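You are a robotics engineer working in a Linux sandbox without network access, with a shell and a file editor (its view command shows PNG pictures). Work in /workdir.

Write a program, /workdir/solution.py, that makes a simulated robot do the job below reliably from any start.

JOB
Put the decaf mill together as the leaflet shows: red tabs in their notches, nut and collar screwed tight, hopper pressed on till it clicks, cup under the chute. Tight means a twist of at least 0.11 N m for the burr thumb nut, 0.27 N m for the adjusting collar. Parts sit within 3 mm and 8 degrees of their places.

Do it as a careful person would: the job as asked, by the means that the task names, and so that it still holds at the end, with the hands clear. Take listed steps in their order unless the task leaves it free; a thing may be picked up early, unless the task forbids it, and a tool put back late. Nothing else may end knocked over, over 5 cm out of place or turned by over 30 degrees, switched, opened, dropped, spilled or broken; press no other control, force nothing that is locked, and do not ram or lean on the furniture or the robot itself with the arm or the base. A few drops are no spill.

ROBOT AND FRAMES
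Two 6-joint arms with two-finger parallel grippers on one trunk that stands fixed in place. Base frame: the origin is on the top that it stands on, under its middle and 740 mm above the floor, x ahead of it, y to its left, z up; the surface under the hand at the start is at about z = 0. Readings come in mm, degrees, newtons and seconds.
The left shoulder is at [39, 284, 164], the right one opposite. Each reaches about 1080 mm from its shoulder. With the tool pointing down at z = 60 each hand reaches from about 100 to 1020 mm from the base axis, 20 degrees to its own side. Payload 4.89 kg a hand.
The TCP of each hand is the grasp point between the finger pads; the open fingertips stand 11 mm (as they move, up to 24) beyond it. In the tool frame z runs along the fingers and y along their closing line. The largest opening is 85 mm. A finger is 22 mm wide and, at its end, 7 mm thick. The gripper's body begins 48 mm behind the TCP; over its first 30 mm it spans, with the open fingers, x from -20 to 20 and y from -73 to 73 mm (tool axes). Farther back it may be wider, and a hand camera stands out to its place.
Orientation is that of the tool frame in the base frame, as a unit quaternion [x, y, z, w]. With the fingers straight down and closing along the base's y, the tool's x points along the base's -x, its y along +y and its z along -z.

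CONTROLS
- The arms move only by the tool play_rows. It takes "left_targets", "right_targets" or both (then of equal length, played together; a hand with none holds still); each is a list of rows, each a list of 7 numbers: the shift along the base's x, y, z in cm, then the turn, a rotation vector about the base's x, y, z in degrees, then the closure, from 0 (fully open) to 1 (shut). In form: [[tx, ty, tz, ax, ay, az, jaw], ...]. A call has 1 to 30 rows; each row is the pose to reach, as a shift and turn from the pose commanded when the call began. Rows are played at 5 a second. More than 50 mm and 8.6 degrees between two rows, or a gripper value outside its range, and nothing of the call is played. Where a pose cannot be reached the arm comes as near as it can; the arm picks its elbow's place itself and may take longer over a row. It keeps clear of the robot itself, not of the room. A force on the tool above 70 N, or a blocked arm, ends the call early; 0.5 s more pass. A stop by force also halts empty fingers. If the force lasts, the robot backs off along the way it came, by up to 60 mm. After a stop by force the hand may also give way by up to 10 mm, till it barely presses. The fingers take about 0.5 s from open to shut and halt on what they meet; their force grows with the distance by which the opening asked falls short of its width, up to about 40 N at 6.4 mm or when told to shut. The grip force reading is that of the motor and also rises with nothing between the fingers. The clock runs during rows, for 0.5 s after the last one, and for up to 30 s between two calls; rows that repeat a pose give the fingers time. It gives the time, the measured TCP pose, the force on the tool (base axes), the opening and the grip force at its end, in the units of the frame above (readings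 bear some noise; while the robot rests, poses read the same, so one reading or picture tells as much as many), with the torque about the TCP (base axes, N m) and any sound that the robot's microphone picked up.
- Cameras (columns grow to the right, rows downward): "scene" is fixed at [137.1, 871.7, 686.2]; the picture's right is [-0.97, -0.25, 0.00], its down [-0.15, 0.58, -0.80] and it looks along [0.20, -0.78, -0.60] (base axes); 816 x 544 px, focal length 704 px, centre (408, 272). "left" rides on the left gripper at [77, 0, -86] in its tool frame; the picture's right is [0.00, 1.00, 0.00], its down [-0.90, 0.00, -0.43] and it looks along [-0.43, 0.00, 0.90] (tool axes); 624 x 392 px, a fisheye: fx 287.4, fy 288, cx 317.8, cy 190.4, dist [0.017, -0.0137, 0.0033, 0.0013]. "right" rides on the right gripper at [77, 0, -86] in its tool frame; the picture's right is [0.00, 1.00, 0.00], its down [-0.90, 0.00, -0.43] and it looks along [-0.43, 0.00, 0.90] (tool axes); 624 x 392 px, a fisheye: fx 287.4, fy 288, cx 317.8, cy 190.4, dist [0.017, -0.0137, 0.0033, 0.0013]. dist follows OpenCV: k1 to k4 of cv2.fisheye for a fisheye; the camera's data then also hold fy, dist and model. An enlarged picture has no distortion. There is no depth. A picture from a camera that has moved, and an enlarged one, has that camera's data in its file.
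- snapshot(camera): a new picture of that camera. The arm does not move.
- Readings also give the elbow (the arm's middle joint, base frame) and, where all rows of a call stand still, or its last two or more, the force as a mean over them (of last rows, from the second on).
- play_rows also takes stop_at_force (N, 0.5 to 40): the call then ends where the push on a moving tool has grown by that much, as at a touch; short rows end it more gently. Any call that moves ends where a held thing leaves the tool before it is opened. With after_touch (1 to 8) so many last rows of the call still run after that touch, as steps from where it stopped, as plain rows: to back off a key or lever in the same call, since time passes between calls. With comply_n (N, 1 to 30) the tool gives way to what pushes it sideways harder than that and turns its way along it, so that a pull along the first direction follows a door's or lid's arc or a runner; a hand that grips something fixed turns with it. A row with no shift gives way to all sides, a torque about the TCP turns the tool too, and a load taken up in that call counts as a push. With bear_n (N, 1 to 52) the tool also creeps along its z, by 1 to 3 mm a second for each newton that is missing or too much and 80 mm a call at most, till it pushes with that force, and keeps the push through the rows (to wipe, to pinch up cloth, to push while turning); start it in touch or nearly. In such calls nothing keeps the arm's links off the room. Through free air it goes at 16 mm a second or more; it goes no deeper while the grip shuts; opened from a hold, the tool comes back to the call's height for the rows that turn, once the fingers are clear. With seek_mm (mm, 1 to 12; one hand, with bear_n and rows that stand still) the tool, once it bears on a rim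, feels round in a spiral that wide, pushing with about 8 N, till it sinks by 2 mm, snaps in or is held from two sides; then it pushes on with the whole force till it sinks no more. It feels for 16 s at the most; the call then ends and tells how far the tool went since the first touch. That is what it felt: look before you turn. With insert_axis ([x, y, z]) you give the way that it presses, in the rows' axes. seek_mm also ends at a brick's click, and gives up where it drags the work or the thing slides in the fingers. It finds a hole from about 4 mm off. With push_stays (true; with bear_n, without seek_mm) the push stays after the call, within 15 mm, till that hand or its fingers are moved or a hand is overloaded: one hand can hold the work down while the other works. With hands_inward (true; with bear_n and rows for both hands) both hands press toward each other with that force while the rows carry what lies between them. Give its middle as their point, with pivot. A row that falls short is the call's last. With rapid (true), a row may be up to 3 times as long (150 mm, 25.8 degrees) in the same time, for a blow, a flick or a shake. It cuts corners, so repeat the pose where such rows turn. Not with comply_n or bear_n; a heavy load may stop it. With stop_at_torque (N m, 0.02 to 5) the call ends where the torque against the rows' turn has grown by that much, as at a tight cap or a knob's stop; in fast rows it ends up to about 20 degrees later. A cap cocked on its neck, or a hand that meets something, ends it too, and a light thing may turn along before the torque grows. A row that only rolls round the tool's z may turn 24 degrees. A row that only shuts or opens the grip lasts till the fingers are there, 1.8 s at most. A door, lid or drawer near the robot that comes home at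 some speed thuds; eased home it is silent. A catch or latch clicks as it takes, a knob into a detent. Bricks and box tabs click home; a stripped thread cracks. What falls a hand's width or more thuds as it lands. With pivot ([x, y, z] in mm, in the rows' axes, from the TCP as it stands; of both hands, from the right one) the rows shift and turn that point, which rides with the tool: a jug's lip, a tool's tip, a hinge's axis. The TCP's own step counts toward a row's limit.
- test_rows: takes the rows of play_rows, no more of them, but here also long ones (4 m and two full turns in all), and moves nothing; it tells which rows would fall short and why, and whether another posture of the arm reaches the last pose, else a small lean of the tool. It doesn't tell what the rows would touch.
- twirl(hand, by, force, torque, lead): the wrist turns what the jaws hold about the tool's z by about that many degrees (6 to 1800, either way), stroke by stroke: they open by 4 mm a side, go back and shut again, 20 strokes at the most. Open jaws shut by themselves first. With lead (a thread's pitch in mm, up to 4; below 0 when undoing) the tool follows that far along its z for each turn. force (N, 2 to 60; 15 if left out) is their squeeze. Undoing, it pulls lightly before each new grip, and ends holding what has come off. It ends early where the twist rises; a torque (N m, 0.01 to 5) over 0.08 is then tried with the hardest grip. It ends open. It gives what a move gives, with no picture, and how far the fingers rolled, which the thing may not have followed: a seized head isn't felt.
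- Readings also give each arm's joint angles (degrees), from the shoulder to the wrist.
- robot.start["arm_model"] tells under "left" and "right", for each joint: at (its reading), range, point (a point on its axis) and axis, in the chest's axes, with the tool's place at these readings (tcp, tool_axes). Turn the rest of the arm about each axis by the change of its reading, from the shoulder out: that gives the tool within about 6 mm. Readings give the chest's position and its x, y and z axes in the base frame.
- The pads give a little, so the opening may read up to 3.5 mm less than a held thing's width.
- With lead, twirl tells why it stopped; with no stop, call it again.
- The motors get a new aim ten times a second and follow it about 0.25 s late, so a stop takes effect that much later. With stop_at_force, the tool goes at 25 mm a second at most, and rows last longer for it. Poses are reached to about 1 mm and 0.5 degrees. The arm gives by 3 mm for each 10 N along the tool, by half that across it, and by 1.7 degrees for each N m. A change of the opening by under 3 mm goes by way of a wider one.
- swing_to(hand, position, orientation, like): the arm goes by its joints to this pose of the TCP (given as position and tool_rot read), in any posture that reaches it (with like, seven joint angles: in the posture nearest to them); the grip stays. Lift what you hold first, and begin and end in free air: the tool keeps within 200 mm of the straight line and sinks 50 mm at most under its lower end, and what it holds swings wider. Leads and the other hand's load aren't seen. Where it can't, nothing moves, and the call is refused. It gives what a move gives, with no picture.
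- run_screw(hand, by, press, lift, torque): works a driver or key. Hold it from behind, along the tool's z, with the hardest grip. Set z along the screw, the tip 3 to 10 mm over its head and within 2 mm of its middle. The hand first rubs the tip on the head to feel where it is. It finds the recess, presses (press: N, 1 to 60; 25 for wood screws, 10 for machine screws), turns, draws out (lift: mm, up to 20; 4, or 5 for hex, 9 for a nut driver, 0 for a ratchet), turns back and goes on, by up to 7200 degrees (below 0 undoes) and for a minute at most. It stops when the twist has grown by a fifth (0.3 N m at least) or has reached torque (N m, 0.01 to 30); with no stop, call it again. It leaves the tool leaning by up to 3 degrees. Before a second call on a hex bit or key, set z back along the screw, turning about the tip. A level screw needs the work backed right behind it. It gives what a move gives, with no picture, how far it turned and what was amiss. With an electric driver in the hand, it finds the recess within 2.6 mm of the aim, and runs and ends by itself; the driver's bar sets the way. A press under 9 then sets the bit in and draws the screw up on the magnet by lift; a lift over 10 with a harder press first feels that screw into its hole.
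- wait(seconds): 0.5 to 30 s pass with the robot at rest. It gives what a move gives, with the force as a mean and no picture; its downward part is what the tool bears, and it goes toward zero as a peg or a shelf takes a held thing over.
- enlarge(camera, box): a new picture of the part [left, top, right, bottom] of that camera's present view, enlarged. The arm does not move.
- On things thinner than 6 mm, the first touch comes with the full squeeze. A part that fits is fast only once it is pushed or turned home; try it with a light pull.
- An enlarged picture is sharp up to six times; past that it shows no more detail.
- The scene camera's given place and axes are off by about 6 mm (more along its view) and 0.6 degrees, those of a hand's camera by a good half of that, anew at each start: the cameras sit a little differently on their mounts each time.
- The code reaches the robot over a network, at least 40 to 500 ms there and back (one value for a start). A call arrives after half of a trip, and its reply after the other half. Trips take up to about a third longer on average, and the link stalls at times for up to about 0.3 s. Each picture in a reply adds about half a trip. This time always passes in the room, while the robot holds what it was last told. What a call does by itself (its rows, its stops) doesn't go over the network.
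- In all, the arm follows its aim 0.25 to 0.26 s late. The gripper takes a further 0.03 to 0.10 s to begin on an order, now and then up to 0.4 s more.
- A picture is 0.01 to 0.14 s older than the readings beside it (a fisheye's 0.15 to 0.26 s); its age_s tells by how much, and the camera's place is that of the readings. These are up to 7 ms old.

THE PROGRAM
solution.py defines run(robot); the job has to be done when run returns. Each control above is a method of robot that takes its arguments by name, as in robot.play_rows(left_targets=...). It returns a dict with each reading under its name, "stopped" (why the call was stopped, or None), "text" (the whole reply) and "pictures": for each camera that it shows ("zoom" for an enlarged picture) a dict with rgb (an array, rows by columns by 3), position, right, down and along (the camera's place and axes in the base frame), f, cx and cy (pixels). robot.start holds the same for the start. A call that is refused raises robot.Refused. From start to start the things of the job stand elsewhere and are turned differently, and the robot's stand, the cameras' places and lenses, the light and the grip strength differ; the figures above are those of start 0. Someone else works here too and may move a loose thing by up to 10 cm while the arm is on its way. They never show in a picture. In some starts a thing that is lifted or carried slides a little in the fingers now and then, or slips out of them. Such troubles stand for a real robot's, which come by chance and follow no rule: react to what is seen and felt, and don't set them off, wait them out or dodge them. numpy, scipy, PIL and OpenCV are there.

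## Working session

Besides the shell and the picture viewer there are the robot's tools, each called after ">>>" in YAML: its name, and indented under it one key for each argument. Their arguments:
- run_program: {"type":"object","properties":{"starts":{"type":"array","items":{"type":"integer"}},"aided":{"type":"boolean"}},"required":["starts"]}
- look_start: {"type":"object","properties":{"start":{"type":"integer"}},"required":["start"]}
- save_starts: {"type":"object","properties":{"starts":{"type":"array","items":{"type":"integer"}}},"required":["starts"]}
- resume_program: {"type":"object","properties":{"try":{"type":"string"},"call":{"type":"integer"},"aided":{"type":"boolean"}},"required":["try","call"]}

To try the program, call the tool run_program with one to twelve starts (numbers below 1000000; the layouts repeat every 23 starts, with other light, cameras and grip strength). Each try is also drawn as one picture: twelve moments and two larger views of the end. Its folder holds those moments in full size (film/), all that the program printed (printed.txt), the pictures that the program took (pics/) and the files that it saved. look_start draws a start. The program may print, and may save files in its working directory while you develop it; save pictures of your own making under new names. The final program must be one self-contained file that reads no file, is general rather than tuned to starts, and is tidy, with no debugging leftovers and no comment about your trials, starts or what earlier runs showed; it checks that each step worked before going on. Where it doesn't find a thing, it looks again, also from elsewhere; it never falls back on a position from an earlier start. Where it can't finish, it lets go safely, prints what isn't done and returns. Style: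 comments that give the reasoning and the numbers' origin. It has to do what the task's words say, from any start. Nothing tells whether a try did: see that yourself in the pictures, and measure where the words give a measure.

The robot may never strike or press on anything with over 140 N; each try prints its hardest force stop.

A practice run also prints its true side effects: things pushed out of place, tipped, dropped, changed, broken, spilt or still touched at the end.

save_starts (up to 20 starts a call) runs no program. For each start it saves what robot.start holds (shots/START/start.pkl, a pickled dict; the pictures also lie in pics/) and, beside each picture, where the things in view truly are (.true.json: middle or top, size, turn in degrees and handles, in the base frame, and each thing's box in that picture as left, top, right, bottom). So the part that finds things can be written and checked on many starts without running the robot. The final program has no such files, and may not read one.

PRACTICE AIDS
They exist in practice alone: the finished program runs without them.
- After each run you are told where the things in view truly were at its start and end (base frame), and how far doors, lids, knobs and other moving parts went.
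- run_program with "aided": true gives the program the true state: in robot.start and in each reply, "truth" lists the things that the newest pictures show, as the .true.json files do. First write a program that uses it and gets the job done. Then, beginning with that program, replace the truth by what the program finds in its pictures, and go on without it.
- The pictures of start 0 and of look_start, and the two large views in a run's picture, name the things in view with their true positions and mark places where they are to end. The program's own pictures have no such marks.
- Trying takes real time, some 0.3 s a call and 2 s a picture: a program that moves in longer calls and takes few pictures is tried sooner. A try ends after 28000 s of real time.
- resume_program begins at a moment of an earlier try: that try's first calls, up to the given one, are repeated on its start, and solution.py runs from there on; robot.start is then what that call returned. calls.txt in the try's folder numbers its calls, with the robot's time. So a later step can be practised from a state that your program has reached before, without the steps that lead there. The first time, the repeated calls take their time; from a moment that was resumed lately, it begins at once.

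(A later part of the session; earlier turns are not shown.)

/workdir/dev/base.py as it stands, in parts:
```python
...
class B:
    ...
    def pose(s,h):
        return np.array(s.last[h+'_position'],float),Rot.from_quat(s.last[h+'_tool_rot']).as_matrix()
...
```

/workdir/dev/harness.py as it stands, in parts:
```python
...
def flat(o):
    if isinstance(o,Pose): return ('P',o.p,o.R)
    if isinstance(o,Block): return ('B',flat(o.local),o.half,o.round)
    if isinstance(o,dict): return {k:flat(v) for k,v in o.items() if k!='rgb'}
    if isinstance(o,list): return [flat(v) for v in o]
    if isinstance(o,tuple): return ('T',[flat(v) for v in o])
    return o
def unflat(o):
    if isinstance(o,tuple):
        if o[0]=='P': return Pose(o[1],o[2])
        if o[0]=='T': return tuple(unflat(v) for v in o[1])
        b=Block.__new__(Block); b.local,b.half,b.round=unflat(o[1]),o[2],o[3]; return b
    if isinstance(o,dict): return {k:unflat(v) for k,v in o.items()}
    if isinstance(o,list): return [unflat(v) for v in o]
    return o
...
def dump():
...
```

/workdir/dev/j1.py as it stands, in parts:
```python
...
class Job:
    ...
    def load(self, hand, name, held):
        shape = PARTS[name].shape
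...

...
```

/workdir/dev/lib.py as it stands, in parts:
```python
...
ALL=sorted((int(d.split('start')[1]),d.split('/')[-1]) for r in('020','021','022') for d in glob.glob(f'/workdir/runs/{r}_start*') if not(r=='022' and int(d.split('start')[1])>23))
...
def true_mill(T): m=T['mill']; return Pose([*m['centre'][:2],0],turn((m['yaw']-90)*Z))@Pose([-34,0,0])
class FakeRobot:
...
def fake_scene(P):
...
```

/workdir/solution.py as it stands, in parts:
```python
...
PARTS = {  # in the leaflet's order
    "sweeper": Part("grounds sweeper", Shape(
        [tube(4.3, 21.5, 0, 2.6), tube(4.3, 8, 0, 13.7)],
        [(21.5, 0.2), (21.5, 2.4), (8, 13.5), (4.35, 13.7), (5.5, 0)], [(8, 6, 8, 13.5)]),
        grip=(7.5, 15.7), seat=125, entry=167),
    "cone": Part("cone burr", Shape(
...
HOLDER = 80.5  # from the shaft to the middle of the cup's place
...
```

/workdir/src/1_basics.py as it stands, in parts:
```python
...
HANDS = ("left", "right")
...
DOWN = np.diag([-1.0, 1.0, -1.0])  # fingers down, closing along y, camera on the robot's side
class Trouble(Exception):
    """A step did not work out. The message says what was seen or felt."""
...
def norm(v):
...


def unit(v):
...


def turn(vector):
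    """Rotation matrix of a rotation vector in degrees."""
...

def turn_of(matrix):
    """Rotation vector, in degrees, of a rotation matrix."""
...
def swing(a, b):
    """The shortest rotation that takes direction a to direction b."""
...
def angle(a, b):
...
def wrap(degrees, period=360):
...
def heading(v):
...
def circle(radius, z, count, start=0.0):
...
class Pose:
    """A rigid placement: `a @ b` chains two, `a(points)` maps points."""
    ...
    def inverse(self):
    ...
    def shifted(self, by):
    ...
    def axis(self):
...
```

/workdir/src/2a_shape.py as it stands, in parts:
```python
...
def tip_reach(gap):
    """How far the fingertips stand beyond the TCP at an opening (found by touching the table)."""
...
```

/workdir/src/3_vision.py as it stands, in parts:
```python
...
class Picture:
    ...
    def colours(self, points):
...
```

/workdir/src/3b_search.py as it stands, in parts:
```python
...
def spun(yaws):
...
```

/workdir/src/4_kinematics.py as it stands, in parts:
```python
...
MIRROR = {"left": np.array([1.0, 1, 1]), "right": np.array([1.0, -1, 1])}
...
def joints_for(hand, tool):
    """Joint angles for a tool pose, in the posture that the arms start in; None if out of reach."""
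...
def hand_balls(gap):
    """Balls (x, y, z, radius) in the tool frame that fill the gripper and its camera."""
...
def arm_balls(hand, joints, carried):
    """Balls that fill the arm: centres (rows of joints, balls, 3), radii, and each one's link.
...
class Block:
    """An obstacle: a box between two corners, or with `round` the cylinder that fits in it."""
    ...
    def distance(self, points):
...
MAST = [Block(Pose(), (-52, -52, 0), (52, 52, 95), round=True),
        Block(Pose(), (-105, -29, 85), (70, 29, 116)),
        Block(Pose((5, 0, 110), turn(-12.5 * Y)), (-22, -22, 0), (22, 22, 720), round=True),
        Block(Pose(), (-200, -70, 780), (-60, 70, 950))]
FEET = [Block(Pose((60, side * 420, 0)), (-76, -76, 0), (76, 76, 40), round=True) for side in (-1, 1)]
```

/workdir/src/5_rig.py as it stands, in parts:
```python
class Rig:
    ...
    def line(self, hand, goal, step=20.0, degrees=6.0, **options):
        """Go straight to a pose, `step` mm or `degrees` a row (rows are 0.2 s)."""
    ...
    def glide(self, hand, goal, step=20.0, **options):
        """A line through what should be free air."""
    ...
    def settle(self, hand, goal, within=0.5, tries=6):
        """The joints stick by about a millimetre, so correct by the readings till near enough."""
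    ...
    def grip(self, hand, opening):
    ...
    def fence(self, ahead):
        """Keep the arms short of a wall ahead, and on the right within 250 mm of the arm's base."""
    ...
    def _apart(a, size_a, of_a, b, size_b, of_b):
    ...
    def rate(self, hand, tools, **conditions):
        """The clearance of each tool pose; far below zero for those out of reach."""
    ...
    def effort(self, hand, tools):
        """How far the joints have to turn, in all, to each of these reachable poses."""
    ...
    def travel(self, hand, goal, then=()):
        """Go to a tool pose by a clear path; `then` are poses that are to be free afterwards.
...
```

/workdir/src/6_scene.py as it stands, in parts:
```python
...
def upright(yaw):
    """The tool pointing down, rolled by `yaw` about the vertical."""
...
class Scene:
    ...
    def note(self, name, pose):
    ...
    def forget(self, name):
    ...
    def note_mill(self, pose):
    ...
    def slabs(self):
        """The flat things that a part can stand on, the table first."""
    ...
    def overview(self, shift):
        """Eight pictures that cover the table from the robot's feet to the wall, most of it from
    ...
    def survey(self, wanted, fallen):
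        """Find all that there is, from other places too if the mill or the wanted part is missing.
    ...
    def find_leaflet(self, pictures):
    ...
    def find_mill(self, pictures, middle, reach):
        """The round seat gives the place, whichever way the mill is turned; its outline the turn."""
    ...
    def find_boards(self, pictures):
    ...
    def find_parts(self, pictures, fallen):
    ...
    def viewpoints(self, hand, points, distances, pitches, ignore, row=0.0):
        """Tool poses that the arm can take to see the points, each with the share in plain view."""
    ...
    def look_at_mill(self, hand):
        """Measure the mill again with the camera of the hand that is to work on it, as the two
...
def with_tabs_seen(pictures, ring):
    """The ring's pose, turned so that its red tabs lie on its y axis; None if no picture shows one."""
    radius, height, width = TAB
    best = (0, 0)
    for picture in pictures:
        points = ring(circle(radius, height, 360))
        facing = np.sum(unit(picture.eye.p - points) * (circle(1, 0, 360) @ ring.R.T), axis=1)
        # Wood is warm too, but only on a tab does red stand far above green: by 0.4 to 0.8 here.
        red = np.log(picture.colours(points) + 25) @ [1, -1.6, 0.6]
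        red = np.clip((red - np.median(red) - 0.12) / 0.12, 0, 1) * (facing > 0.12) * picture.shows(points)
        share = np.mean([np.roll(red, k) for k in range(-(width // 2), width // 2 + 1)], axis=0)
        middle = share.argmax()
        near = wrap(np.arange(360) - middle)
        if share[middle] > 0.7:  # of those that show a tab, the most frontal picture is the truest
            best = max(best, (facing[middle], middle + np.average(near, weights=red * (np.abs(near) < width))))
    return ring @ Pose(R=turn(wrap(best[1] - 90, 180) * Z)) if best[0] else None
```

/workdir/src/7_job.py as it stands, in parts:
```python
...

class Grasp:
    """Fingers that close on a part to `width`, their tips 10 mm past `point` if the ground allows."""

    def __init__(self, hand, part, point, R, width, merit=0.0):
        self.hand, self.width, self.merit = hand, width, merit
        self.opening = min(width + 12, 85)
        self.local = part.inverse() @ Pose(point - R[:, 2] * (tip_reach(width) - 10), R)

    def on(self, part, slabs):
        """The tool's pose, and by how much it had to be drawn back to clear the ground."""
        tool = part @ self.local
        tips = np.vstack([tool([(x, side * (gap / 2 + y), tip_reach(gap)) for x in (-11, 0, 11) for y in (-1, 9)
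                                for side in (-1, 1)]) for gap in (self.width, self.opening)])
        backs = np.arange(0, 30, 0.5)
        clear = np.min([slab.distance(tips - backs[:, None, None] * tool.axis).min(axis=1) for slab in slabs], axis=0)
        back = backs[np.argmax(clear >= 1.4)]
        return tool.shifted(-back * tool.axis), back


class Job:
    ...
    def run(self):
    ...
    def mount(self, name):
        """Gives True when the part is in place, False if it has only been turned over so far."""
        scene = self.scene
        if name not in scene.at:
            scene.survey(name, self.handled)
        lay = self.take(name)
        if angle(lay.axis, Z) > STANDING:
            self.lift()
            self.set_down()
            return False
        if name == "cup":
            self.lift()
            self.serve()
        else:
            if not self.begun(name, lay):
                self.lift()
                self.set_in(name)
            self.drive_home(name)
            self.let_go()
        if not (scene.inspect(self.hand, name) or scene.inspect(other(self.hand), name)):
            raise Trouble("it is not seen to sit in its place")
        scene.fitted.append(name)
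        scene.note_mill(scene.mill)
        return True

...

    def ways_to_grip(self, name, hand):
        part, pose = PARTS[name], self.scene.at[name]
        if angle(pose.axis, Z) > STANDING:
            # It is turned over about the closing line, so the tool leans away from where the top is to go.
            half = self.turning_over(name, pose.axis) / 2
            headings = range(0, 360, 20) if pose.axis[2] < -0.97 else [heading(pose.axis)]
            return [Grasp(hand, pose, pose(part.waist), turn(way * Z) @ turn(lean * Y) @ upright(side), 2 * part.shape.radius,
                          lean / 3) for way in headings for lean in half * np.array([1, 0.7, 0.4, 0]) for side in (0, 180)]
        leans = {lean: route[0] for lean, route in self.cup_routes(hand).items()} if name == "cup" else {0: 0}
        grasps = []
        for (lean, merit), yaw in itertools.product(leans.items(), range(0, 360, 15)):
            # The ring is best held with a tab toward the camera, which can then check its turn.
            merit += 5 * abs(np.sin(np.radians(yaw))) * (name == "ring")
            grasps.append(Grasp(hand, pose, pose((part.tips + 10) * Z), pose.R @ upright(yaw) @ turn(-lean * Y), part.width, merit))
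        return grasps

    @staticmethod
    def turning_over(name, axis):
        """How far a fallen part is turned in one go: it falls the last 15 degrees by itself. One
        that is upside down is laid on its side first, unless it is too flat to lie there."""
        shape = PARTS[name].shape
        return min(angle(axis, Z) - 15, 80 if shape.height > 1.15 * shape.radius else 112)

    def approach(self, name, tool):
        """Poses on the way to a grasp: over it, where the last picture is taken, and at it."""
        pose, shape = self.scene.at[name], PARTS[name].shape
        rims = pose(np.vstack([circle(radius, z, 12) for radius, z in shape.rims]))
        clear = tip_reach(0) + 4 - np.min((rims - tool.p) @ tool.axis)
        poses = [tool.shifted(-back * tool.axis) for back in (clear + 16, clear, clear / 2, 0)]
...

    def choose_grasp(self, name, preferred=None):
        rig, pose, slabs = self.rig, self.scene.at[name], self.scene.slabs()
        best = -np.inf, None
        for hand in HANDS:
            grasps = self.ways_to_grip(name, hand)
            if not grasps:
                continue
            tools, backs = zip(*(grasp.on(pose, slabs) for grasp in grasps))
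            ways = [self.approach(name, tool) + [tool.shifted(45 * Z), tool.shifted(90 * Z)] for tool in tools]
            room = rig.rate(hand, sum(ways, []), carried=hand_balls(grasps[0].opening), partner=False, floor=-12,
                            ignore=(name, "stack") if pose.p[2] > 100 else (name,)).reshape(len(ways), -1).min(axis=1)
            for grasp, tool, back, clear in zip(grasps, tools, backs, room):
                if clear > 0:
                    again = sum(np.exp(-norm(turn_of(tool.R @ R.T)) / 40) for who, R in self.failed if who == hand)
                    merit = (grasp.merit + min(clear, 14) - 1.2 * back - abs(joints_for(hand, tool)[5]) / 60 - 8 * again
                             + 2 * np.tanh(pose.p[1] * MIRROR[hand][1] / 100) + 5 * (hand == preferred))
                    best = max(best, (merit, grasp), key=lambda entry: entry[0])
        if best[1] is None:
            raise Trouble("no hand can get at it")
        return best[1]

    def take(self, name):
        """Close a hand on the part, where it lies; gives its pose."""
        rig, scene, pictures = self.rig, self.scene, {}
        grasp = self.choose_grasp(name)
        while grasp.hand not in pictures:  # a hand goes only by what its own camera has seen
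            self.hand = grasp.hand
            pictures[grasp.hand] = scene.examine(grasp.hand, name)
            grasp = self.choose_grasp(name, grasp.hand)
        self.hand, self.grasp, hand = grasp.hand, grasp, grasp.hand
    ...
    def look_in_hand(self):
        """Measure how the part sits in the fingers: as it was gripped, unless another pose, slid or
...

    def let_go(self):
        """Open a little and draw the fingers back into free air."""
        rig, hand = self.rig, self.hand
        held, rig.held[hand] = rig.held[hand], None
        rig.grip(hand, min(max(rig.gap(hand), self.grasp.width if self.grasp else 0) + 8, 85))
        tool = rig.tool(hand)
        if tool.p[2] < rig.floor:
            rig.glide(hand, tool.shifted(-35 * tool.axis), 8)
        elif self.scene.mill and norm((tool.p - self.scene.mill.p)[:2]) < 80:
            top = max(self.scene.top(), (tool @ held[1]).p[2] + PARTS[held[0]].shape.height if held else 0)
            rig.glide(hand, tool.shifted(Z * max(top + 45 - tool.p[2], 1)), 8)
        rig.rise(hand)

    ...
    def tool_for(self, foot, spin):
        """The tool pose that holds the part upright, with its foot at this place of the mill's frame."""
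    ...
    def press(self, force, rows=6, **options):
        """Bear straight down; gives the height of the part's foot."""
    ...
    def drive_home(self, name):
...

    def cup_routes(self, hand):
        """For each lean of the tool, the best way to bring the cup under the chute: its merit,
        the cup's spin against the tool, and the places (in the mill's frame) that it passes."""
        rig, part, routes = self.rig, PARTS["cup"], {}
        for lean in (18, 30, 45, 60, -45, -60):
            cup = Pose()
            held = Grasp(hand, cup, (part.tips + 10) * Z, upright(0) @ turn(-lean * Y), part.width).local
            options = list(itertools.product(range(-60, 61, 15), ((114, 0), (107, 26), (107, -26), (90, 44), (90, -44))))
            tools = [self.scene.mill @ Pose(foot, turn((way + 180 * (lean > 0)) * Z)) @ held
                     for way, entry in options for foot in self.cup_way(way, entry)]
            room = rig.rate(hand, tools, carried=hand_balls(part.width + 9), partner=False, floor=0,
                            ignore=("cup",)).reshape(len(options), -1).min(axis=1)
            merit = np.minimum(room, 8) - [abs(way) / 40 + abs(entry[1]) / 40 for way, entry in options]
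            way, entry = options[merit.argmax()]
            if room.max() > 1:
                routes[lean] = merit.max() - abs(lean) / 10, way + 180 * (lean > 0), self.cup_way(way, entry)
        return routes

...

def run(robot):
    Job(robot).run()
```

```bash
cd /workdir && python3 - <<'E'
p='/workdir/src/7_job.py'; s=open(p).read()
def rep(a,b):
    global s
    assert s.count(a)==1,a
    s=s.replace(a,b)
i=s.index("    def cup_routes("); j=s.index("def run(robot)")
s=s[:i]+'''    def cup_route(self, hand, grip):
        """The best way to bring the cup under the chute, with the tool at `grip` in the cup's frame:
        its merit, the cup's spin, and the places in the mill's frame that its foot passes.

        It comes down beside the chute and goes in 7 mm up, over the holder's ridge and under the
        chute's lip. The last two places are those of the empty hand as it leaves."""
        home, routes = np.array([HOLDER, 0, PARTS["cup"].seat]), []
        for aside, entry in itertools.product(range(-60, 61, 15), ((114, 0), (107, 26), (107, -26), (90, 44), (90, -44))):
            out = turn(aside * Z) @ X
            way = np.array([(*entry, 120), (*entry, 70), (*entry, 21), home + 7 * Z, home,
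                            home + 25 * out + 20 * Z, home + 60 * out + 70 * Z])
            routes.append((-(abs(aside) + abs(entry[1])) / 40, aside - heading(-grip.axis), way))
        tools = [self.scene.mill @ Pose(foot, turn(spin * Z)) @ grip for _, spin, way in routes for foot in way]
        room = self.rig.rate(hand, tools, carried=hand_balls(PARTS["cup"].width + 9), partner=False, floor=0,
                             ignore=("cup",)).reshape(len(routes), -1).min(axis=1)
        return max(((merit + min(clear, 8) if clear > 1 else -np.inf, spin, way)
                    for (merit, spin, way), clear in zip(routes, room)), key=lambda route: route[0])

    def serve(self):
        rig, scene, hand = self.rig, self.scene, self.hand
        views, plain = scene.viewpoints(hand, scene.mill(circle(30, 147, 10)), (230, 280), (0, 10), ("stack",), 18)
        rig.travel(hand, views[np.argmax(plain - rig.effort(hand, views) / 500)])
        scene.look_at_mill(hand)
        self.look_in_hand()
        merit, spin, way = self.cup_route(hand, rig.held[hand][1].inverse())
        if merit == -np.inf:
            raise Trouble("it cannot be brought under the chute as it is held")
        rig.travel(hand, self.tool_for(way[0], spin), [self.tool_for(foot, spin) for foot in way])
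        self.look_in_hand()
        for foot in way[1:4]:
            rig.glide(hand, self.tool_for(foot, spin), 5, stop_at_force=6)
        rig.settle(hand, self.tool_for(way[3], spin), 0.5)
        rig.line(hand, self.tool_for(way[4] - 4 * Z, spin), 1.5, stop_at_force=3)
        if self.foot()[2] > way[4][2] + 1.8:  # it stands on the holder's ridge
            self.press(8, seek_mm=4)
        tools = [self.tool_for(foot, spin) for foot in way[5:]]
        rig.held[hand] = None
        rig.grip(hand, PARTS["cup"].width + 9)
        for tool in tools:
            rig.glide(hand, tool, 8)


'''+s[j:]
rep('''        leans = {lean: route[0] for lean, route in self.cup_routes(hand).items()} if name == "cup" else {0: 0}
        grasps = []
        for (lean, merit), yaw in itertools.product(leans.items(), range(0, 360, 15)):
            # The ring is best held with a tab toward the camera, which can then check its turn.
            merit += 5 * abs(np.sin(np.radians(yaw))) * (name == "ring")
            grasps.append(Grasp(hand, pose, pose((part.tips + 10) * Z), pose.R @ upright(yaw) @ turn(-lean * Y), part.width, merit))
        return grasps
''','''        grasps, point = [], (part.tips + 10) * Z
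        for lean in (18, 30, 45, 60, -45, -60) if name == "cup" else (0,):  # the hand must clear the chute
            merit = -abs(lean) / 10
            if name == "cup":
                merit += self.cup_route(hand, Grasp(hand, Pose(), point, DOWN @ turn(-lean * Y), part.width).local)[0]
            # The ring is best held with a tab toward the camera, which can then check its turn.
            grasps += [Grasp(hand, pose, pose(point), pose.R @ upright(yaw) @ turn(-lean * Y), part.width,
                             merit + 5 * abs(np.sin(np.radians(yaw))) * (name == "ring"))
                       for yaw in range(0, 360, 15) if merit > -np.inf]
        return grasps
''')
open(p,'w').write(s)
p='/workdir/src/6_scene.py'; s=open(p).read()
rep('''        red = np.log(picture.colours(points) + 25) @ [1, -1.6, 0.6]
''','''        red = np.max(np.log(picture.colours([points, points - 1.5 * ring.axis]) + 25) @ [1, -1.6, 0.6], axis=0)
''')
open(p,'w').write(s)
E
cat > dev/p1.py <<'E'
exec(open('/workdir/dev/lib.py').read())
def true_job(s):
    P,T=survey(s); job=Job(FakeRobot()); sc=job.scene; L=T['leaflet']['centre']
    f=fake_scene(P); P=f.overview((0,0,0)); f.find_leaflet(P); f.find_mill(P,(330,0,0),(300,420)); f.find_boards(P); f.find_parts(P,None)
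    return flat(dict(leaflet=f.leaflet,boards=f.boards,at=f.at,T=T))
import gc
out={}
for s,_ in ALL[int(sys.argv[1])::2]:
    if s<23: out[s]=true_job(s); gc.collect()
pickle.dump(out,open(f'/workdir/dev/layouts{sys.argv[1]}.pkl','wb'))
E
(python3 dev/p1.py 0 > /tmp/a0.txt 2>&1 &  python3 dev/p1.py 1 > /tmp/a1.txt 2>&1; wait); cat /tmp/a0.txt /tmp/a1.txt
cat >> dev/lib.py <<'E'
def layout_job(s):
    D={**pickle.load(open('/workdir/dev/layouts0.pkl','rb')),**pickle.load(open('/workdir/dev/layouts1.pkl','rb'))}; d=unflat(D[s]); T=d['T']
    job=Job(FakeRobot()); sc=job.scene; rig=job.rig; sc.leaflet=d['leaflet']; sc.boards=d['boards']
    rig.room['leaflet']=[Block(sc.leaflet@FACE,*FACE_BOX)]; rig.fence(sc.leaflet.p[0]+205); sc.note_mill(true_mill(T)); rig.floor=95
    for n,part in PARTS.items():
        t=T[n]; a=d['at'][n].axis if n in d['at'] else Z; tl=np.radians(t['tilt']); h=unit(a*[1,1,0]+[1e-3,0,0]); a=h*np.sin(tl)+Z*np.cos(tl)
        R=swing(Z,a)@turn((t['yaw']+90)*Z); sc.note(n,Pose(np.array(t['centre'])-R@part.middle,R))
    return job,T
E
cat > dev/p2.py <<'E'
exec(open('/workdir/dev/lib.py').read())
for s in range(int(sys.argv[1]),23,2):
    job,T=layout_job(s); sc=job.scene; out=[]; t=time.time()
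    for n in PARTS:
        try:
            g=job.choose_grasp(n); tool,back=g.on(sc.at[n],sc.slabs()); way=job.approach(n,tool)
            room=job.rig.rate(g.hand,way,carried=hand_balls(g.opening),partner=False,floor=-12,ignore=(n,)).min()
            try: v=len(sc.viewpoints(g.hand,sc.at[n](PARTS[n].skin),(180,215,250,300),(0,-18),(n,))[0])
            except Trouble: v=0
            out.append(f'{n[:3]}:{g.hand[0]}'+(f' room{room:.0f}' if room<8 else '')+(f' back{back}' if back>0 else '')+(f' views{v}' if v<15 else '')+(f' lean{angle(g.local.axis,-Z):.0f} m{g.merit:.0f}' if n=='cup' else ''))
        except Trouble as e: out.append(f'{n}:FAIL')
        sc.forget(n); sc.fitted.append(n); sc.note_mill(sc.mill)
    print(s,' | '.join(out),round(time.time()-t),flush=True)
E
(python3 dev/p2.py 0 > /tmp/a0.txt 2>&1 &  python3 dev/p2.py 1 > /tmp/a1.txt 2>&1; wait); cat /tmp/a0.txt /tmp/a1.txt | sort -n
```

```text
0 swe:l | con:l | nut:l | rin:l | col:l | sea:r | hop:r | lid:r | cup:r lean18 m6 7
1 swe:r | con:l | nut:r | rin:l | col:l | seal:FAIL | hop:r | lid:l | cup:r lean18 m6 7
2 swe:l | con:l | nut:l | rin:r | col:l | sea:r back1.0 | hop:r | lid:r | cup:r lean18 m6 9
3 swe:l | cone:FAIL | nut:r | rin:l | col:l | sea:r | hop:r | lid:r | cup:r lean18 m6 10
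4 swe:l | con:l | nut:r | rin:l | col:l | sea:r back8.0 | hop:r | lid:l | cup:FAIL 7
5 swe:l | cone:FAIL | nut:l | rin:l | col:l | sea:l | hop:r | lid:r | cup:r lean18 m6 11
6 swe:r | con:l | nut:r | rin:l | col:l | sea:r | hop:r | lid:l | cup:r lean18 m2 9
7 swe:l | con:r | nut:r | rin:l | col:r | sea:l back0.5 | hop:r | lid:r | cup:r lean18 m6 11
8 swe:l | con:r room6 | nut:l | rin:r | col:l | sea:r | hop:r | lid:l | cup:r lean18 m2 15
9 swe:l | con:l | nut:l | rin:l | col:r | sea:r | hop:r | lid:r | cup:r lean45 m3 13
10 swe:r | con:r back2.0 | nut:r back10.0 | rin:r | col:l | sea:r | hop:r | lid:l | cup:r lean18 m6 13
11 sweeper:FAIL | con:l | nut:l back10.0 | rin:l | col:l | sea:r | hop:r | lid:r | cup:l lean18 m6 13
12 swe:r | con:l | nut:l room6 | rin:r | col:r | sea:r | hop:r | lid:l | cup:r lean18 m6 12
13 swe:l | con:l | nut:l room2 | rin:l | col:l | sea:r | hop:r | lid:r | cup:r lean18 m6 9
14 swe:l | con:l | nut:l back6.5 | rin:l | col:l | sea:r | hop:r | lid:r | cup:r lean18 m6 13
15 sweeper:FAIL | con:l | nut:l | rin:r | col:l | sea:r | hop:r | lid:r | cup:r lean18 m6 12
16 swe:r | con:l | nut:r | rin:l | col:l | sea:r | hop:r | lid:r | cup:l lean18 m6 10
17 sweeper:FAIL | con:r | nut:l | rin:r | col:r | sea:l back0.5 | hop:r | lid:l | cup:r lean45 m3 11
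18 swe:l | con:l | nut:l | rin:r | col:l | sea:r | hop:r | lid:l | cup:r lean18 m6 8
19 swe:r | con:r | nut:r | rin:l | col:l | sea:r | hop:r | lid:r | cup:r lean18 m6 7
20 swe:l | con:r | nut:l | rin:r | col:l | sea:l | hop:r | lid:r | cup:r lean18 m6 8
21 swe:l | con:l | nut:l | rin:r | col:l | sea:r | hop:r | lid:r | cup:r lean18 m6 7
22 swe:l | cone:FAIL | nut:l | rin:r | col:r | sea:r | hop:l | lid:r | cup:r lean18 m6 7
```

```bash
cd /workdir && cat > dev/p3.py <<'E'
exec(open('/workdir/dev/lib.py').read())
def why(job,hand,tool,carried,ignore):
    rig=job.rig; q=joints_for(hand,tool)
    if q is None: return 'reach'
    c,r,l=arm_balls(hand,q[None],carried); d={}
    d['self']=rig._apart(c,r,l>=3,c,r+18,l<=1)[0]; d['self2']=rig._apart(c,r,l==4,c,r,l==2)[0]
    for k,bs in list(rig.room.items())+[('mast',MAST),('feet',FEET)]:
        if k not in ignore: d[k]=min((b.distance(c[0,l>0])-r[l>0]).min() for b in bs)
    k=min(d,key=d.get); return f'{k}{d[k]:.0f}'
for s,n in ((1,'seal'),(3,'cone'),(5,'cone'),(22,'cone'),(11,'sweeper'),(15,'sweeper'),(17,'sweeper'),(14,'nut'),(4,'seal'),(10,'nut'),(13,'nut')):
    job,T=layout_job(s); sc=job.scene
    for k in PARTS:
        if k==n: break
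        sc.forget(k); sc.fitted.append(k); sc.note_mill(sc.mill)
    print(s,n,sc.at[n].p,sc.at[n].axis,'mill',sc.mill.inverse()(sc.at[n].p),'boards',[b.inverse()(sc.at[n].p)[:2].round() for b in sc.boards],'leaf',sc.leaflet.inverse()(sc.at[n].p).round())
    for h in HANDS:
        G=job.ways_to_grip(n,h)[::2][:12]; out=[]
        for g in G:
            tool,back=g.on(sc.at[n],sc.slabs()); W=job.approach(n,tool); c=job.rig.rate(h,W,carried=hand_balls(g.opening),partner=False,floor=-12,ignore=(n,))
            out.append(f'{c.min():.0f}@{c.argmin()}:{why(job,h,W[c.argmin()],hand_balls(g.opening),(n,))}/b{back:.0f}')
        print('  ',h[0],*out)
job,T=layout_job(4); print(job.scene.mill.p,heading(job.scene.mill.R[:,0]),job.scene.leaflet.p,job.scene.at['cup'].p)
E
python3 dev/p3.py
```

```text
1 seal [270.56  65.34   7.67] [ 0.1  -0.29  0.95] mill [  38.48 -115.26    7.67] boards [array([ -71., -105.]), array([-99., 311.])] leaf [-240. -126.    8.]
   l -21@5:mill-21/b3 -27@5:mill-27/b2 -25@4:mill-25/b2 -14@3:mill-14/b0 -29@3:mill-29/b3 -34@3:mill-34/b3 -20@3:mill-20/b3 -36@3:mill-36/b2 -53@5:mill-53/b2 -999@0:reach/b0 -29@3:mill-29/b3 -34@3:mill-34/b3
   r -999@0:reach/b3 -27@5:mill-27/b2 -25@4:mill-25/b2 -14@3:mill-14/b0 -29@3:mill-29/b3 -34@3:mill-34/b3 -20@3:mill-20/b3 -36@3:mill-36/b2 -53@5:mill-53/b2 -37@3:mill-37/b0 -29@3:mill-29/b3 -34@3:mill-34/b3
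3 cone [447. -27.   0.] [0. 0. 1.] mill [-105.02    1.85    0.  ] boards [array([ 108., -201.]), array([109., 225.])] leaf [ -61. -236.    0.]
   l -30@5:mill-30/b0 -30@5:mill-30/b0 -21@5:mill-21/b0 -17@4:mill-17/b0 -19@4:mill-19/b0 -7@4:mill-7/b0 -6@5:mill-6/b0 -7@5:mill-7/b0 -1@4:mill-1/b0 -17@4:mill-17/b0 -19@4:mill-19/b0 -15@5:mill-15/b0
   r -30@5:mill-30/b0 -30@5:mill-30/b0 -21@5:mill-21/b0 -17@5:mill-17/b0 -19@5:mill-19/b0 -7@5:mill-7/b0 -6@5:mill-6/b0 -7@5:mill-7/b0 -1@5:mill-1/b0 -17@5:mill-17/b0 -19@5:mill-19/b0 -15@5:mill-15/b0
5 cone [418.61 120.32   7.13] [-0.07 -0.48  0.87] mill [ -44.61 -110.32    7.13] boards [array([ 50., 328.]), array([  82., -105.])] leaf [ -85. -172.    7.]
   l -59@5:mill-59/b0 -36@5:mill-36/b2 -999@0:reach/b6 -46@4:mill-46/b6 -34@3:mill-34/b6 -40@5:mill-40/b4 -47@5:mill-47/b0 -36@5:mill-36/b2 -47@4:mill-47/b6 -46@4:mill-46/b6 -34@3:mill-34/b6 -51@5:mill-51/b4
   r -59@5:mill-59/b0 -36@5:mill-36/b2 -47@4:mill-47/b6 -46@4:mill-46/b6 -34@3:mill-34/b6 -999@0:reach/b4 -47@5:mill-47/b0 -36@5:mill-36/b2 -47@4:mill-47/b6 -46@4:mill-46/b6 -34@3:mill-34/b6 -51@5:mill-51/b4
22 cone [394.43 158.05   5.54] [-0.05 -0.34  0.94] mill [ -17.36 -110.17    5.54] boards [array([  58., -116.]), array([62., 94.])] leaf [ -92. -187.    6.]
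   l -38@5:mill-38/b12 -41@2:mill-41/b12 -28@2:mill-28/b10 -46@5:mill-46/b8 -50@5:mill-50/b8 -26@4:mill-26/b10 -999@3:reach/b12 -41@2:mill-41/b12 -28@2:mill-28/b10 -28@5:mill-28/b8 -28@5:mill-28/b8 -26@4:mill-26/b10
   r -38@5:mill-38/b12 -41@2:mill-41/b12 -28@2:mill-28/b10 -46@5:mill-46/b8 -50@5:mill-50/b8 -26@4:mill-26/b10 -38@5:mill-38/b12 -41@2:mill-41/b12 -999@0:reach/b10 -28@5:mill-28/b8 -28@5:mill-28/b8 -26@4:mill-26/b10
11 sweeper [468.   -27.     0.15] [0. 0. 1.] mill [-106.47  -11.1     0.15] boards [array([ 126., -196.]), array([127., 222.])] leaf [ -51. -277.    0.]
   l -24@5:mill-24/b0 -24@5:mill-24/b0 -24@5:mill-24/b0 -16@5:mill-16/b0 -16@5:mill-16/b0 -999@0:reach/b0 -4@5:mill-4/b0 -4@5:mill-4/b0 -3@5:mill-3/b0 -16@5:mill-16/b0 -16@5:mill-16/b0 -8@5:mill-8/b0
   r -24@5:mill-24/b0 -24@5:mill-24/b0 -24@5:mill-24/b0 -16@4:mill-16/b0 -16@4:mill-16/b0 -1@4:mill-1/b0 -4@5:mill-4/b0 -4@5:mill-4/b0 -3@4:mill-3/b0 -16@4:mill-16/b0 -16@4:mill-16/b0 -8@5:mill-8/b0
15 sweeper [311.34 161.01   6.49] [ 0.1  -0.29  0.95] mill [  11.66 -115.01    6.49] boards [array([  22., -110.]), array([ 20., 311.])] leaf [-137. -163.    6.]
   l -48@5:mill-48/b0 -999@0:reach/b0 -35@5:mill-35/b0 -34@4:mill-34/b0 -21@5:mill-21/b0 -25@5:mill-25/b0 -26@5:mill-26/b0 -24@4:mill-24/b0 -35@5:mill-35/b0 -34@4:mill-34/b0 -20@3:mill-20/b0 -45@5:mill-45/b0
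   r -48@5:mill-48/b0 -24@4:mill-24/b0 -35@5:mill-35/b0 -34@4:mill-34/b0 -999@0:reach/b0 -25@5:mill-25/b0 -26@5:mill-26/b0 -24@4:mill-24/b0 -35@5:mill-35/b0 -34@4:mill-34/b0 -20@3:mill-20/b0 -45@5:mill-45/b0
17 sweeper [ 95.   -44.     0.15] [0. 0. 1.] mill [214.28  77.48   0.15] boards [array([-147., -261.]), array([-146.,  164.])] leaf [-338. -319.    0.]
   l -999@0:reach/b0 -6@5:mast-6/b0 -3@5:mast-3/b0 -12@5:mast-12/b0 -24@2:mast-24/b0 -9@5:mast-9/b0 -15@5:mast-15/b0 -16@5:mast-16/b0 -13@5:mast-13/b0 -12@5:mast-12/b0 -24@2:mast-24/b0 -9@5:mast-9/b0
   r -3@5:mast-3/b0 -6@5:mast-6/b0 -3@5:mast-3/b0 -12@5:mast-12/b0 -999@0:reach/b0 -9@5:mast-9/b0 -15@5:mast-15/b0 -16@5:mast-16/b0 -13@5:mast-13/b0 -12@5:mast-12/b0 -24@2:mast-24/b0 -9@5:mast-9/b0
14 nut [307.  101.   -0.3] [0. 0. 1.] mill [ 97.06 -89.85  -0.3 ] boards [array([ -38., -116.]), array([-36., 302.])] leaf [-197. -231.   -0.]
   l 9@5:mill9/b6 9@4:mill9/b6 -1@4:mill-1/b6 -4@5:mill-4/b6 -12@5:mill-12/b6 -999@0:reach/b6 9@5:mill9/b6 9@4:mill9/b6 -1@4:mill-1/b6 23@5:mill24/b6 14@5:mill14/b6 10@5:mill10/b6
   r 9@5:mill9/b6 9@4:mill9/b6 -1@5:mill-1/b6 -4@5:mill-4/b6 -12@5:mill-12/b6 -21@5:mill-21/b6 9@5:mill9/b6 9@4:mill9/b6 -999@0:reach/b6 23@5:mill24/b6 14@5:mill14/b6 10@5:mill10/b6
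4 seal [ 477.91 -138.27    5.55] [-0.2   0.06  0.98] mill [ -34.33 -120.84    5.55] boards [array([ 135., -361.]), array([146.,  59.])] leaf [ -18. -494.    6.]
   l 1@5:mill1/b8 14@5:mill14/b10 4@5:mill4/b10 8@5:mill8/b9 -999@0:reach/b6 -10@3:mill-10/b0 1@5:mill1/b8 -15@5:mill-15/b10 -24@5:mill-24/b10 2@5:mill2/b9 4@3:mill4/b6 -10@3:mill-10/b0
   r 1@5:mill1/b8 14@5:mill14/b10 4@5:mill4/b10 8@5:mill8/b9 4@3:mill4/b6 -10@3:mill-10/b0 -999@0:reach/b8 -15@5:mill-15/b10 -24@5:mill-24/b10 2@5:mill2/b9 4@3:mill4/b6 -10@3:mill-10/b0
10 nut [ 185.  -168.    14.3] [ 0.  0. -1.] mill [196.43 137.69  14.3 ] boards [array([-159.,   80.]), array([-152., -337.])] leaf [-303. -461.   14.]
   l 16@5:hopper28/b10 15@5:hopper47/b8 15@5:mill69/b6 15@5:mill78/b3 16@5:mill26/b10 15@5:stack60/b8 15@5:stack71/b6 15@5:feet83/b3 16@5:mill19/b10 15@5:mill58/b8 15@5:stack78/b6 15@5:feet83/b3
   r 16@5:hopper28/b10 15@5:hopper47/b8 15@5:mill69/b6 15@5:self30/b3 16@5:mill26/b10 15@5:mill61/b8 15@5:mill74/b6 15@5:self30/b3 16@5:mill19/b10 15@5:mill58/b8 15@5:mill80/b6 15@5:self30/b3
13 nut [383.   32.   -0.3] [0. 0. 1.] mill [-46.37  95.25  -0.3 ] boards [array([  49., -140.]), array([ 33., 299.])] leaf [-129. -188.   -0.]
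   l -29@5:mill-29/b0 -29@5:mill-29/b0 -999@0:reach/b0 -24@5:mill-24/b0 -17@4:mill-17/b0 -5@5:mill-5/b0 -12@5:mill-12/b0 -8@5:mill-8/b0 2@3:mill2/b0 -24@5:mill-24/b0 -17@4:mill-17/b0 3@4:mill3/b0
   r -29@5:mill-29/b0 -29@5:mill-29/b0 -17@5:mill-17/b0 -24@5:mill-24/b0 -17@4:mill-17/b0 -5@5:mill-5/b0 -12@5:mill-12/b0 -8@5:mill-8/b0 2@5:mill2/b0 -24@5:mill-24/b0 -17@4:mill-17/b0 3@4:mill3/b0
[497.25 -14.14   0.  ] 7.0 [496. 356.   0.] [299.  -41.    0.5]
```

```bash
cd /workdir && python3 - <<'E'
p='/workdir/src/7_job.py'; s=open(p).read()
def rep(a,b):
    global s
    assert s.count(a)==1,a
    s=s.replace(a,b)
def between(a,b,new):
    global s
    i=s.index(a); j=s.index(b,i); s=s[:i]+new+s[j:]
between("class Grasp:","    def on(self",'''class Grasp:
    """A hand that closes on a part to `width`; `local` is the tool's pose in the part's frame."""

    def __init__(self, hand, local, width, merit):
        self.hand, self.local, self.width, self.merit = hand, local, width, merit
        self.opening = min(width + 12, 85)

''')
between("    def ways_to_grip(","    @staticmethod\n    def turning_over",'''    def ways_to_grip(self, name, hand):
        part, pose, grasps = PARTS[name], self.scene.at[name], []
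        if angle(pose.axis, Z) > STANDING:
            # It is turned over about the closing line, so the tool leans away from where the top is to go.
            width, half = 2 * part.shape.radius, self.turning_over(name, pose.axis) / 2
            ways = range(0, 360, 20) if pose.axis[2] < -0.97 else [heading(pose.axis)]
            for way, lean, side in itertools.product(ways, half * np.array([1, 0.7, 0.4, 0]), (0, 180)):
                R = turn(way * Z) @ turn(lean * Y) @ upright(side)
                tool = Pose(pose(part.waist) - R[:, 2] * (tip_reach(width) - min(part.shape.radius / 3, 8)), R)
                grasps.append(Grasp(hand, pose.inverse() @ tool, width, lean / 3))
            return grasps
        # Next to the mill the hand must lean away from it, and with the cup away from the chute.
        # Next to a board's edge it helps to grip with one side of the pads.
        styles = [(0, 0), (0, 5), (0, -5), (14, 6), (-14, -6), (28, 6), (-28, -6), (42, 6), (-42, -6)]
        for lean, aside in [(lean, 0) for lean in (18, 30, 45, 60, -45, -60)] if name == "cup" else styles:
            R = DOWN @ turn(-lean * Y)
            crossing = (part.tips + (11 - abs(aside)) * abs(np.sin(np.radians(lean))) * (name != "cup")) * Z
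            grip = Pose(crossing - R @ (aside, 0, tip_reach(part.width)), R)
            merit = -abs(lean) / 5 - abs(aside) / 2
            if name == "cup":
                grip = grip.shifted(10 * (Z + grip.axis))
                merit += self.cup_route(hand, grip)[0]
            # The ring is best held with a tab toward the camera, which can then check its turn.
            grasps += [Grasp(hand, turned @ grip, part.width, merit + 5 * abs(turned.R[1, 0]) * (name == "ring"))
                       for turned in spun(range(0, 360, 15))]
        return grasps

''')
between("    def choose_grasp(","    def take(",'''    def choose_grasp(self, name, preferred=None):
        """The grasp that best combines its own merit with room, depth and a wrist in mid range."""
        rig, part, pose, slabs = self.rig, PARTS[name], self.scene.at[name], self.scene.slabs()
        grasps = [grasp for hand in HANDS for grasp in self.ways_to_grip(name, hand)]
        for grasp in grasps:
            grasp.merit += 2 * np.tanh(pose.p[1] * MIRROR[grasp.hand][1] / 100) + 5 * (grasp.hand == preferred) - sum(
                8 * np.exp(-norm(turn_of(pose.R @ grasp.local.R @ R.T)) / 40) for hand, R in self.failed if hand == grasp.hand)
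        best, chosen = -np.inf, None
        for grasp in sorted(grasps, key=lambda grasp: -grasp.merit):
            if grasp.merit <= best:
                break
            tool, back = grasp.on(pose, slabs)
            merit = grasp.merit - 25 * back / (part.shape.height - part.tips)
            if merit > best and back < 0.6 * (part.shape.height - part.tips):
                room = rig.rate(grasp.hand, self.approach(name, tool) + [tool.shifted(45 * Z), tool.shifted(90 * Z)],
                                carried=hand_balls(grasp.opening), partner=False, floor=-15,
                                ignore=(name, "stack") if pose.p[2] > 100 else (name,)).min()
                merit += min(room - 10, 0) - abs(joints_for(grasp.hand, tool)[5]) / 60 if room > 1 else -np.inf
                best, chosen = (merit, grasp) if merit > best else (best, chosen)
        if chosen is None:
            raise Trouble("no hand can get at it")
        return chosen

''')
open(p,'w').write(s)
p='/workdir/dev/lib.py'; s=open(p).read()
rep("h=unit(a*[1,1,0]+[1e-3,0,0]);","B=min(sc.slabs()[1:3],key=lambda b:abs(b.distance(np.array(t['centre'])*[1,1,0]+Z*4))); l=B.local(t['centre']); k=np.argmax(np.abs(l[:2])-B.half[:2]); h=B.local.R[k]*np.sign(l[k]);")
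open(p,'w').write(s)
p='/workdir/dev/p2.py'; s=open(p).read()
rep("""(f' lean{angle(g.local.axis,-Z):.0f} m{g.merit:.0f}' if n=='cup' else '')""","""(f' lean{angle(g.local.axis,-Z):.0f}' if angle(g.local.axis,-Z)>1 else ' aside' if norm(g.local.p[:2])>1 else '')""").replace if False else None
s=s.replace("""(f' lean{angle(g.local.axis,-Z):.0f} m{g.merit:.0f}' if n=='cup' else '')""","""(f' lean{angle(g.local.axis,-Z):.0f}' if angle(g.local.axis,-Z)>1 else ' aside' if norm(g.local.p[:2])>1 else '')""").replace("floor=-12","floor=-15")
open(p,'w').write(s)
E
(python3 dev/p2.py 0 > /tmp/a0.txt 2>&1 &  python3 dev/p2.py 1 > /tmp/a1.txt 2>&1; wait); cat /tmp/a0.txt /tmp/a1.txt | sort -n
```

```text
0 swe:l | con:l | nut:l | rin:r | col:l | sea:r | hop:r | lid:r | cup:r lean18 7
1 swe:r | con:l | nut:r | rin:l | col:l | sea:l lean28 | hop:r | lid:l | cup:r lean18 9
2 swe:l | con:l | nut:l | rin:r | col:l | sea:l | hop:r | lid:r | cup:r lean18 6
3 swe:l | con:r lean14 | nut:r | rin:l | col:l | sea:r | hop:r | lid:l | cup:r lean18 8
4 swe:l | con:l | nut:r | rin:l | col:l | sea:r | hop:r | lid:r aside | cup:FAIL 5
5 swe:r | con:l lean42 | nut:l | rin:l | col:l | sea:l | hop:r | lid:r | cup:r lean18 11
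6 swe:r | con:l | nut:r | rin:l | col:l | sea:r | hop:r | lid:l | cup:r lean18 8
7 swe:l | con:r | nut:r | rin:l | col:r | sea:l | hop:r | lid:r | cup:r lean18 8
8 swe:l | con:l room8 aside | nut:l | rin:r | col:l | sea:r | hop:r | lid:l | cup:r lean18 7
9 swe:r | con:l | nut:l | rin:r | col:r | sea:r | hop:r | lid:r | cup:r lean18 6
10 swe:r | con:l | nut:r back1.0 lean152 | rin:r | col:l | sea:r | hop:r | lid:l | cup:r lean18 6
11 swe:r lean14 | con:l | nut:l back1.0 lean152 | rin:l | col:l | sea:r | hop:r | lid:l | cup:l lean18 8
12 swe:r | con:l | nut:l room6 | rin:r | col:r | sea:r | hop:r | lid:l | cup:r lean18 8
13 swe:l | con:l | nut:l lean14 | rin:l | col:l | sea:r | hop:r | lid:r | cup:r lean18 8
14 swe:l | con:l | nut:l aside | rin:l | col:l | sea:r | hop:r | lid:r | cup:r lean18 7
15 swe:l lean28 | con:l | nut:l | rin:r | col:l | sea:r | hop:r | lid:r | cup:r lean18 8
16 swe:r | con:l | nut:r | rin:l | col:l | sea:r | hop:l | lid:r | cup:l lean18 7
17 swe:r lean14 | con:r | nut:l | rin:l | col:r | sea:r lean14 | hop:r | lid:l | cup:l lean18 12
18 swe:l | con:l | nut:l | rin:r | col:l | sea:r | hop:r | lid:l | cup:r lean18 7
19 swe:r | con:r | nut:r | rin:l | col:l | sea:r | hop:r | lid:r | cup:r lean18 8
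20 swe:l | con:r | nut:l | rin:r | col:l | sea:l | hop:r | lid:l | cup:r lean18 9
21 swe:l | con:l | nut:l | rin:r | col:l | sea:r | hop:l | lid:r | cup:r lean18 6
22 swe:l | con:l back2.5 lean14 | nut:l | rin:r | col:r | sea:r | hop:l | lid:r | cup:r lean18 9
```

```bash
cd /workdir && python3 - <<'E'
p='/workdir/src/7_job.py'; s=open(p).read()
def rep(a,b):
    global s
    assert s.count(a)==1,a
    s=s.replace(a,b)
def between(a,b,new):
    global s
    i=s.index(a); j=s.index(b,i); s=s[:i]+new+s[j:]
between("    def cup_route(","    def serve(",'''    def cup_route(self, hand, grip):
        """The best way to bring the cup under the chute, with the tool at `grip` in the cup's frame:
        its merit, the cup's spin, and the places in the mill's frame that its foot passes.

        It comes down beside the chute and goes in 7 mm up, over the holder's ridge and under the
        chute's lip."""
        home, routes, tools = np.array([HOLDER, 0, PARTS["cup"].seat]), [], []
        for aside, entry in itertools.product(range(-60, 61, 15), ((112, 0), (104, 30), (104, -30), (82, 46), (82, -46))):
            spin, way = aside - heading(-grip.axis), np.array([(*entry, 120), (*entry, 70), (*entry, 21), home + 7 * Z, home])
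            routes.append((-(abs(aside) + abs(entry[1])) / 40, spin, way))
            tools += [self.scene.mill @ Pose(foot, turn(spin * Z)) @ grip for foot in way]
            tools += self.way_out(tools[-1])
        room = self.rig.rate(hand, tools, carried=hand_balls(PARTS["cup"].width + 8), partner=False, floor=0,
                             ignore=("cup",)).reshape(len(routes), -1).min(axis=1)
        return max(((merit + min(clear, 8) if clear > 1 else -np.inf, spin, way)
                    for (merit, spin, way), clear in zip(routes, room)), key=lambda route: route[0])

''')
between("        tools = [self.tool_for(foot, spin) for foot in way[5:]]","\n\ndef run(robot)","")
rep('''            self.drive_home(name)
            self.let_go()
''','''            self.drive_home(name)
        self.let_go()
''')
rep('''    def let_go(self):''','''    @staticmethod
    def way_out(tool):
        return [tool.shifted(rise * Z - 25 * tool.axis) for rise in (0, 35, 70)]

    def let_go(self):''')
rep("rig.glide(hand, tool.shifted(-35 * tool.axis), 8)","rig.glide(hand, self.way_out(tool)[0], 8)")
rep("(18, 30, 45, 60, -45, -60)","(18, 30, 45, 60, -30, -45, -60)")
open(p,'w').write(s)
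E
cat > dev/p4.py <<'E'
exec(open('/workdir/dev/lib.py').read())
for s in (4,6,8,9,12,13,17,19):
    job,T=layout_job(s); sc=job.scene
    for k in list(PARTS)[:-1]: sc.forget(k); sc.fitted.append(k); sc.note_mill(sc.mill)
    for h in HANDS:
        out=[]
        for lean in (10,18,30,45,60,-30,-45,-60):
            R=DOWN@turn(-lean*Y); g=Pose(30*Z-R@(0,0,tip_reach(53)),R); g=g.shifted(10*(Z+g.axis)); m,spin,way=job.cup_route(h,g)
            out.append(f'{lean}:{m:.1f}/{wrap(spin+heading(-g.axis)):.0f}/{way[0][1]:.0f}')
        print(s,h[0],*out)
E
python3 dev/p4.py
```

```text
4 l 10:-inf/-60/0 18:3.1/30/46 30:-inf/-60/0 45:-inf/-60/0 60:-inf/-60/0 -30:-inf/-60/0 -45:-inf/-60/0 -60:-inf/-60/0
4 r 10:-inf/-60/0 18:-inf/-60/0 30:-inf/-60/0 45:-inf/-60/0 60:-inf/-60/0 -30:-inf/-60/0 -45:-inf/-60/0 -60:-inf/-60/0
6 l 10:-inf/-60/0 18:6.9/-15/-30 30:6.1/-30/-46 45:-inf/-60/0 60:-inf/-60/0 -30:4.3/-30/-46 -45:-inf/-60/0 -60:-inf/-60/0
6 r 10:-inf/-60/0 18:6.9/-15/-30 30:0.6/-45/-30 45:-inf/-60/0 60:-inf/-60/0 -30:0.6/-45/-30 -45:-inf/-60/0 -60:-inf/-60/0
8 l 10:-inf/-60/0 18:4.2/-30/0 30:7.2/-30/0 45:6.1/-30/-46 60:-inf/-60/0 -30:5.4/-30/0 -45:6.1/-30/-46 -60:-inf/-60/0
8 r 10:-inf/-60/0 18:4.2/-30/0 30:6.1/-30/-46 45:3.3/30/46 60:-0.8/-45/-30 -30:5.4/30/0 -45:4.8/30/46 -60:-0.8/-45/-30
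9 l 10:-inf/-60/0 18:8.0/0/0 30:8.0/0/0 45:8.0/0/0 60:7.6/-15/0 -30:5.4/-30/0 -45:8.0/0/0 -60:7.6/-15/0
9 r 10:-inf/-60/0 18:8.0/0/0 30:8.0/0/0 45:8.0/0/0 60:7.2/-30/0 -30:5.4/30/0 -45:8.0/0/0 -60:7.2/30/0
12 l 10:-inf/-60/0 18:8.0/0/0 30:8.0/0/0 45:7.6/-15/0 60:-0.3/45/46 -30:5.4/30/0 -45:7.6/-15/0 -60:1.5/-45/-46
12 r 10:-inf/-60/0 18:8.0/0/0 30:8.0/0/0 45:7.6/-15/0 60:7.2/-30/0 -30:5.4/-30/0 -45:7.6/-15/0 -60:7.2/-30/0
13 l 10:-inf/-60/0 18:8.0/0/0 30:7.2/0/-30 45:-inf/-60/0 60:-inf/-60/0 -30:5.4/-30/0 -45:-inf/-60/0 -60:-inf/-60/0
13 r 10:-inf/-60/0 18:8.0/0/0 30:7.2/-30/0 45:2.1/-45/0 60:-inf/-60/0 -30:5.4/-30/0 -45:2.1/-45/0 -60:-inf/-60/0
17 l 10:-inf/-60/0 18:8.0/0/0 30:7.6/-15/0 45:7.6/-15/0 60:7.6/-15/0 -30:5.4/-30/0 -45:7.6/-15/0 -60:7.6/-15/0
17 r 10:-inf/-60/0 18:8.0/0/0 30:7.6/-15/0 45:7.2/-30/0 60:7.2/-30/0 -30:5.4/30/0 -45:7.2/-30/0 -60:3.4/-30/0
19 l 10:-inf/-60/0 18:8.0/0/0 30:8.0/0/0 45:5.1/0/30 60:-inf/-60/0 -30:5.4/30/0 -45:7.2/-30/0 -60:-inf/-60/0
19 r 10:-inf/-60/0 18:8.0/0/0 30:8.0/0/0 45:7.2/-30/0 60:2.7/-45/0 -30:5.4/-30/0 -45:7.2/-30/0 -60:2.7/-45/0
```

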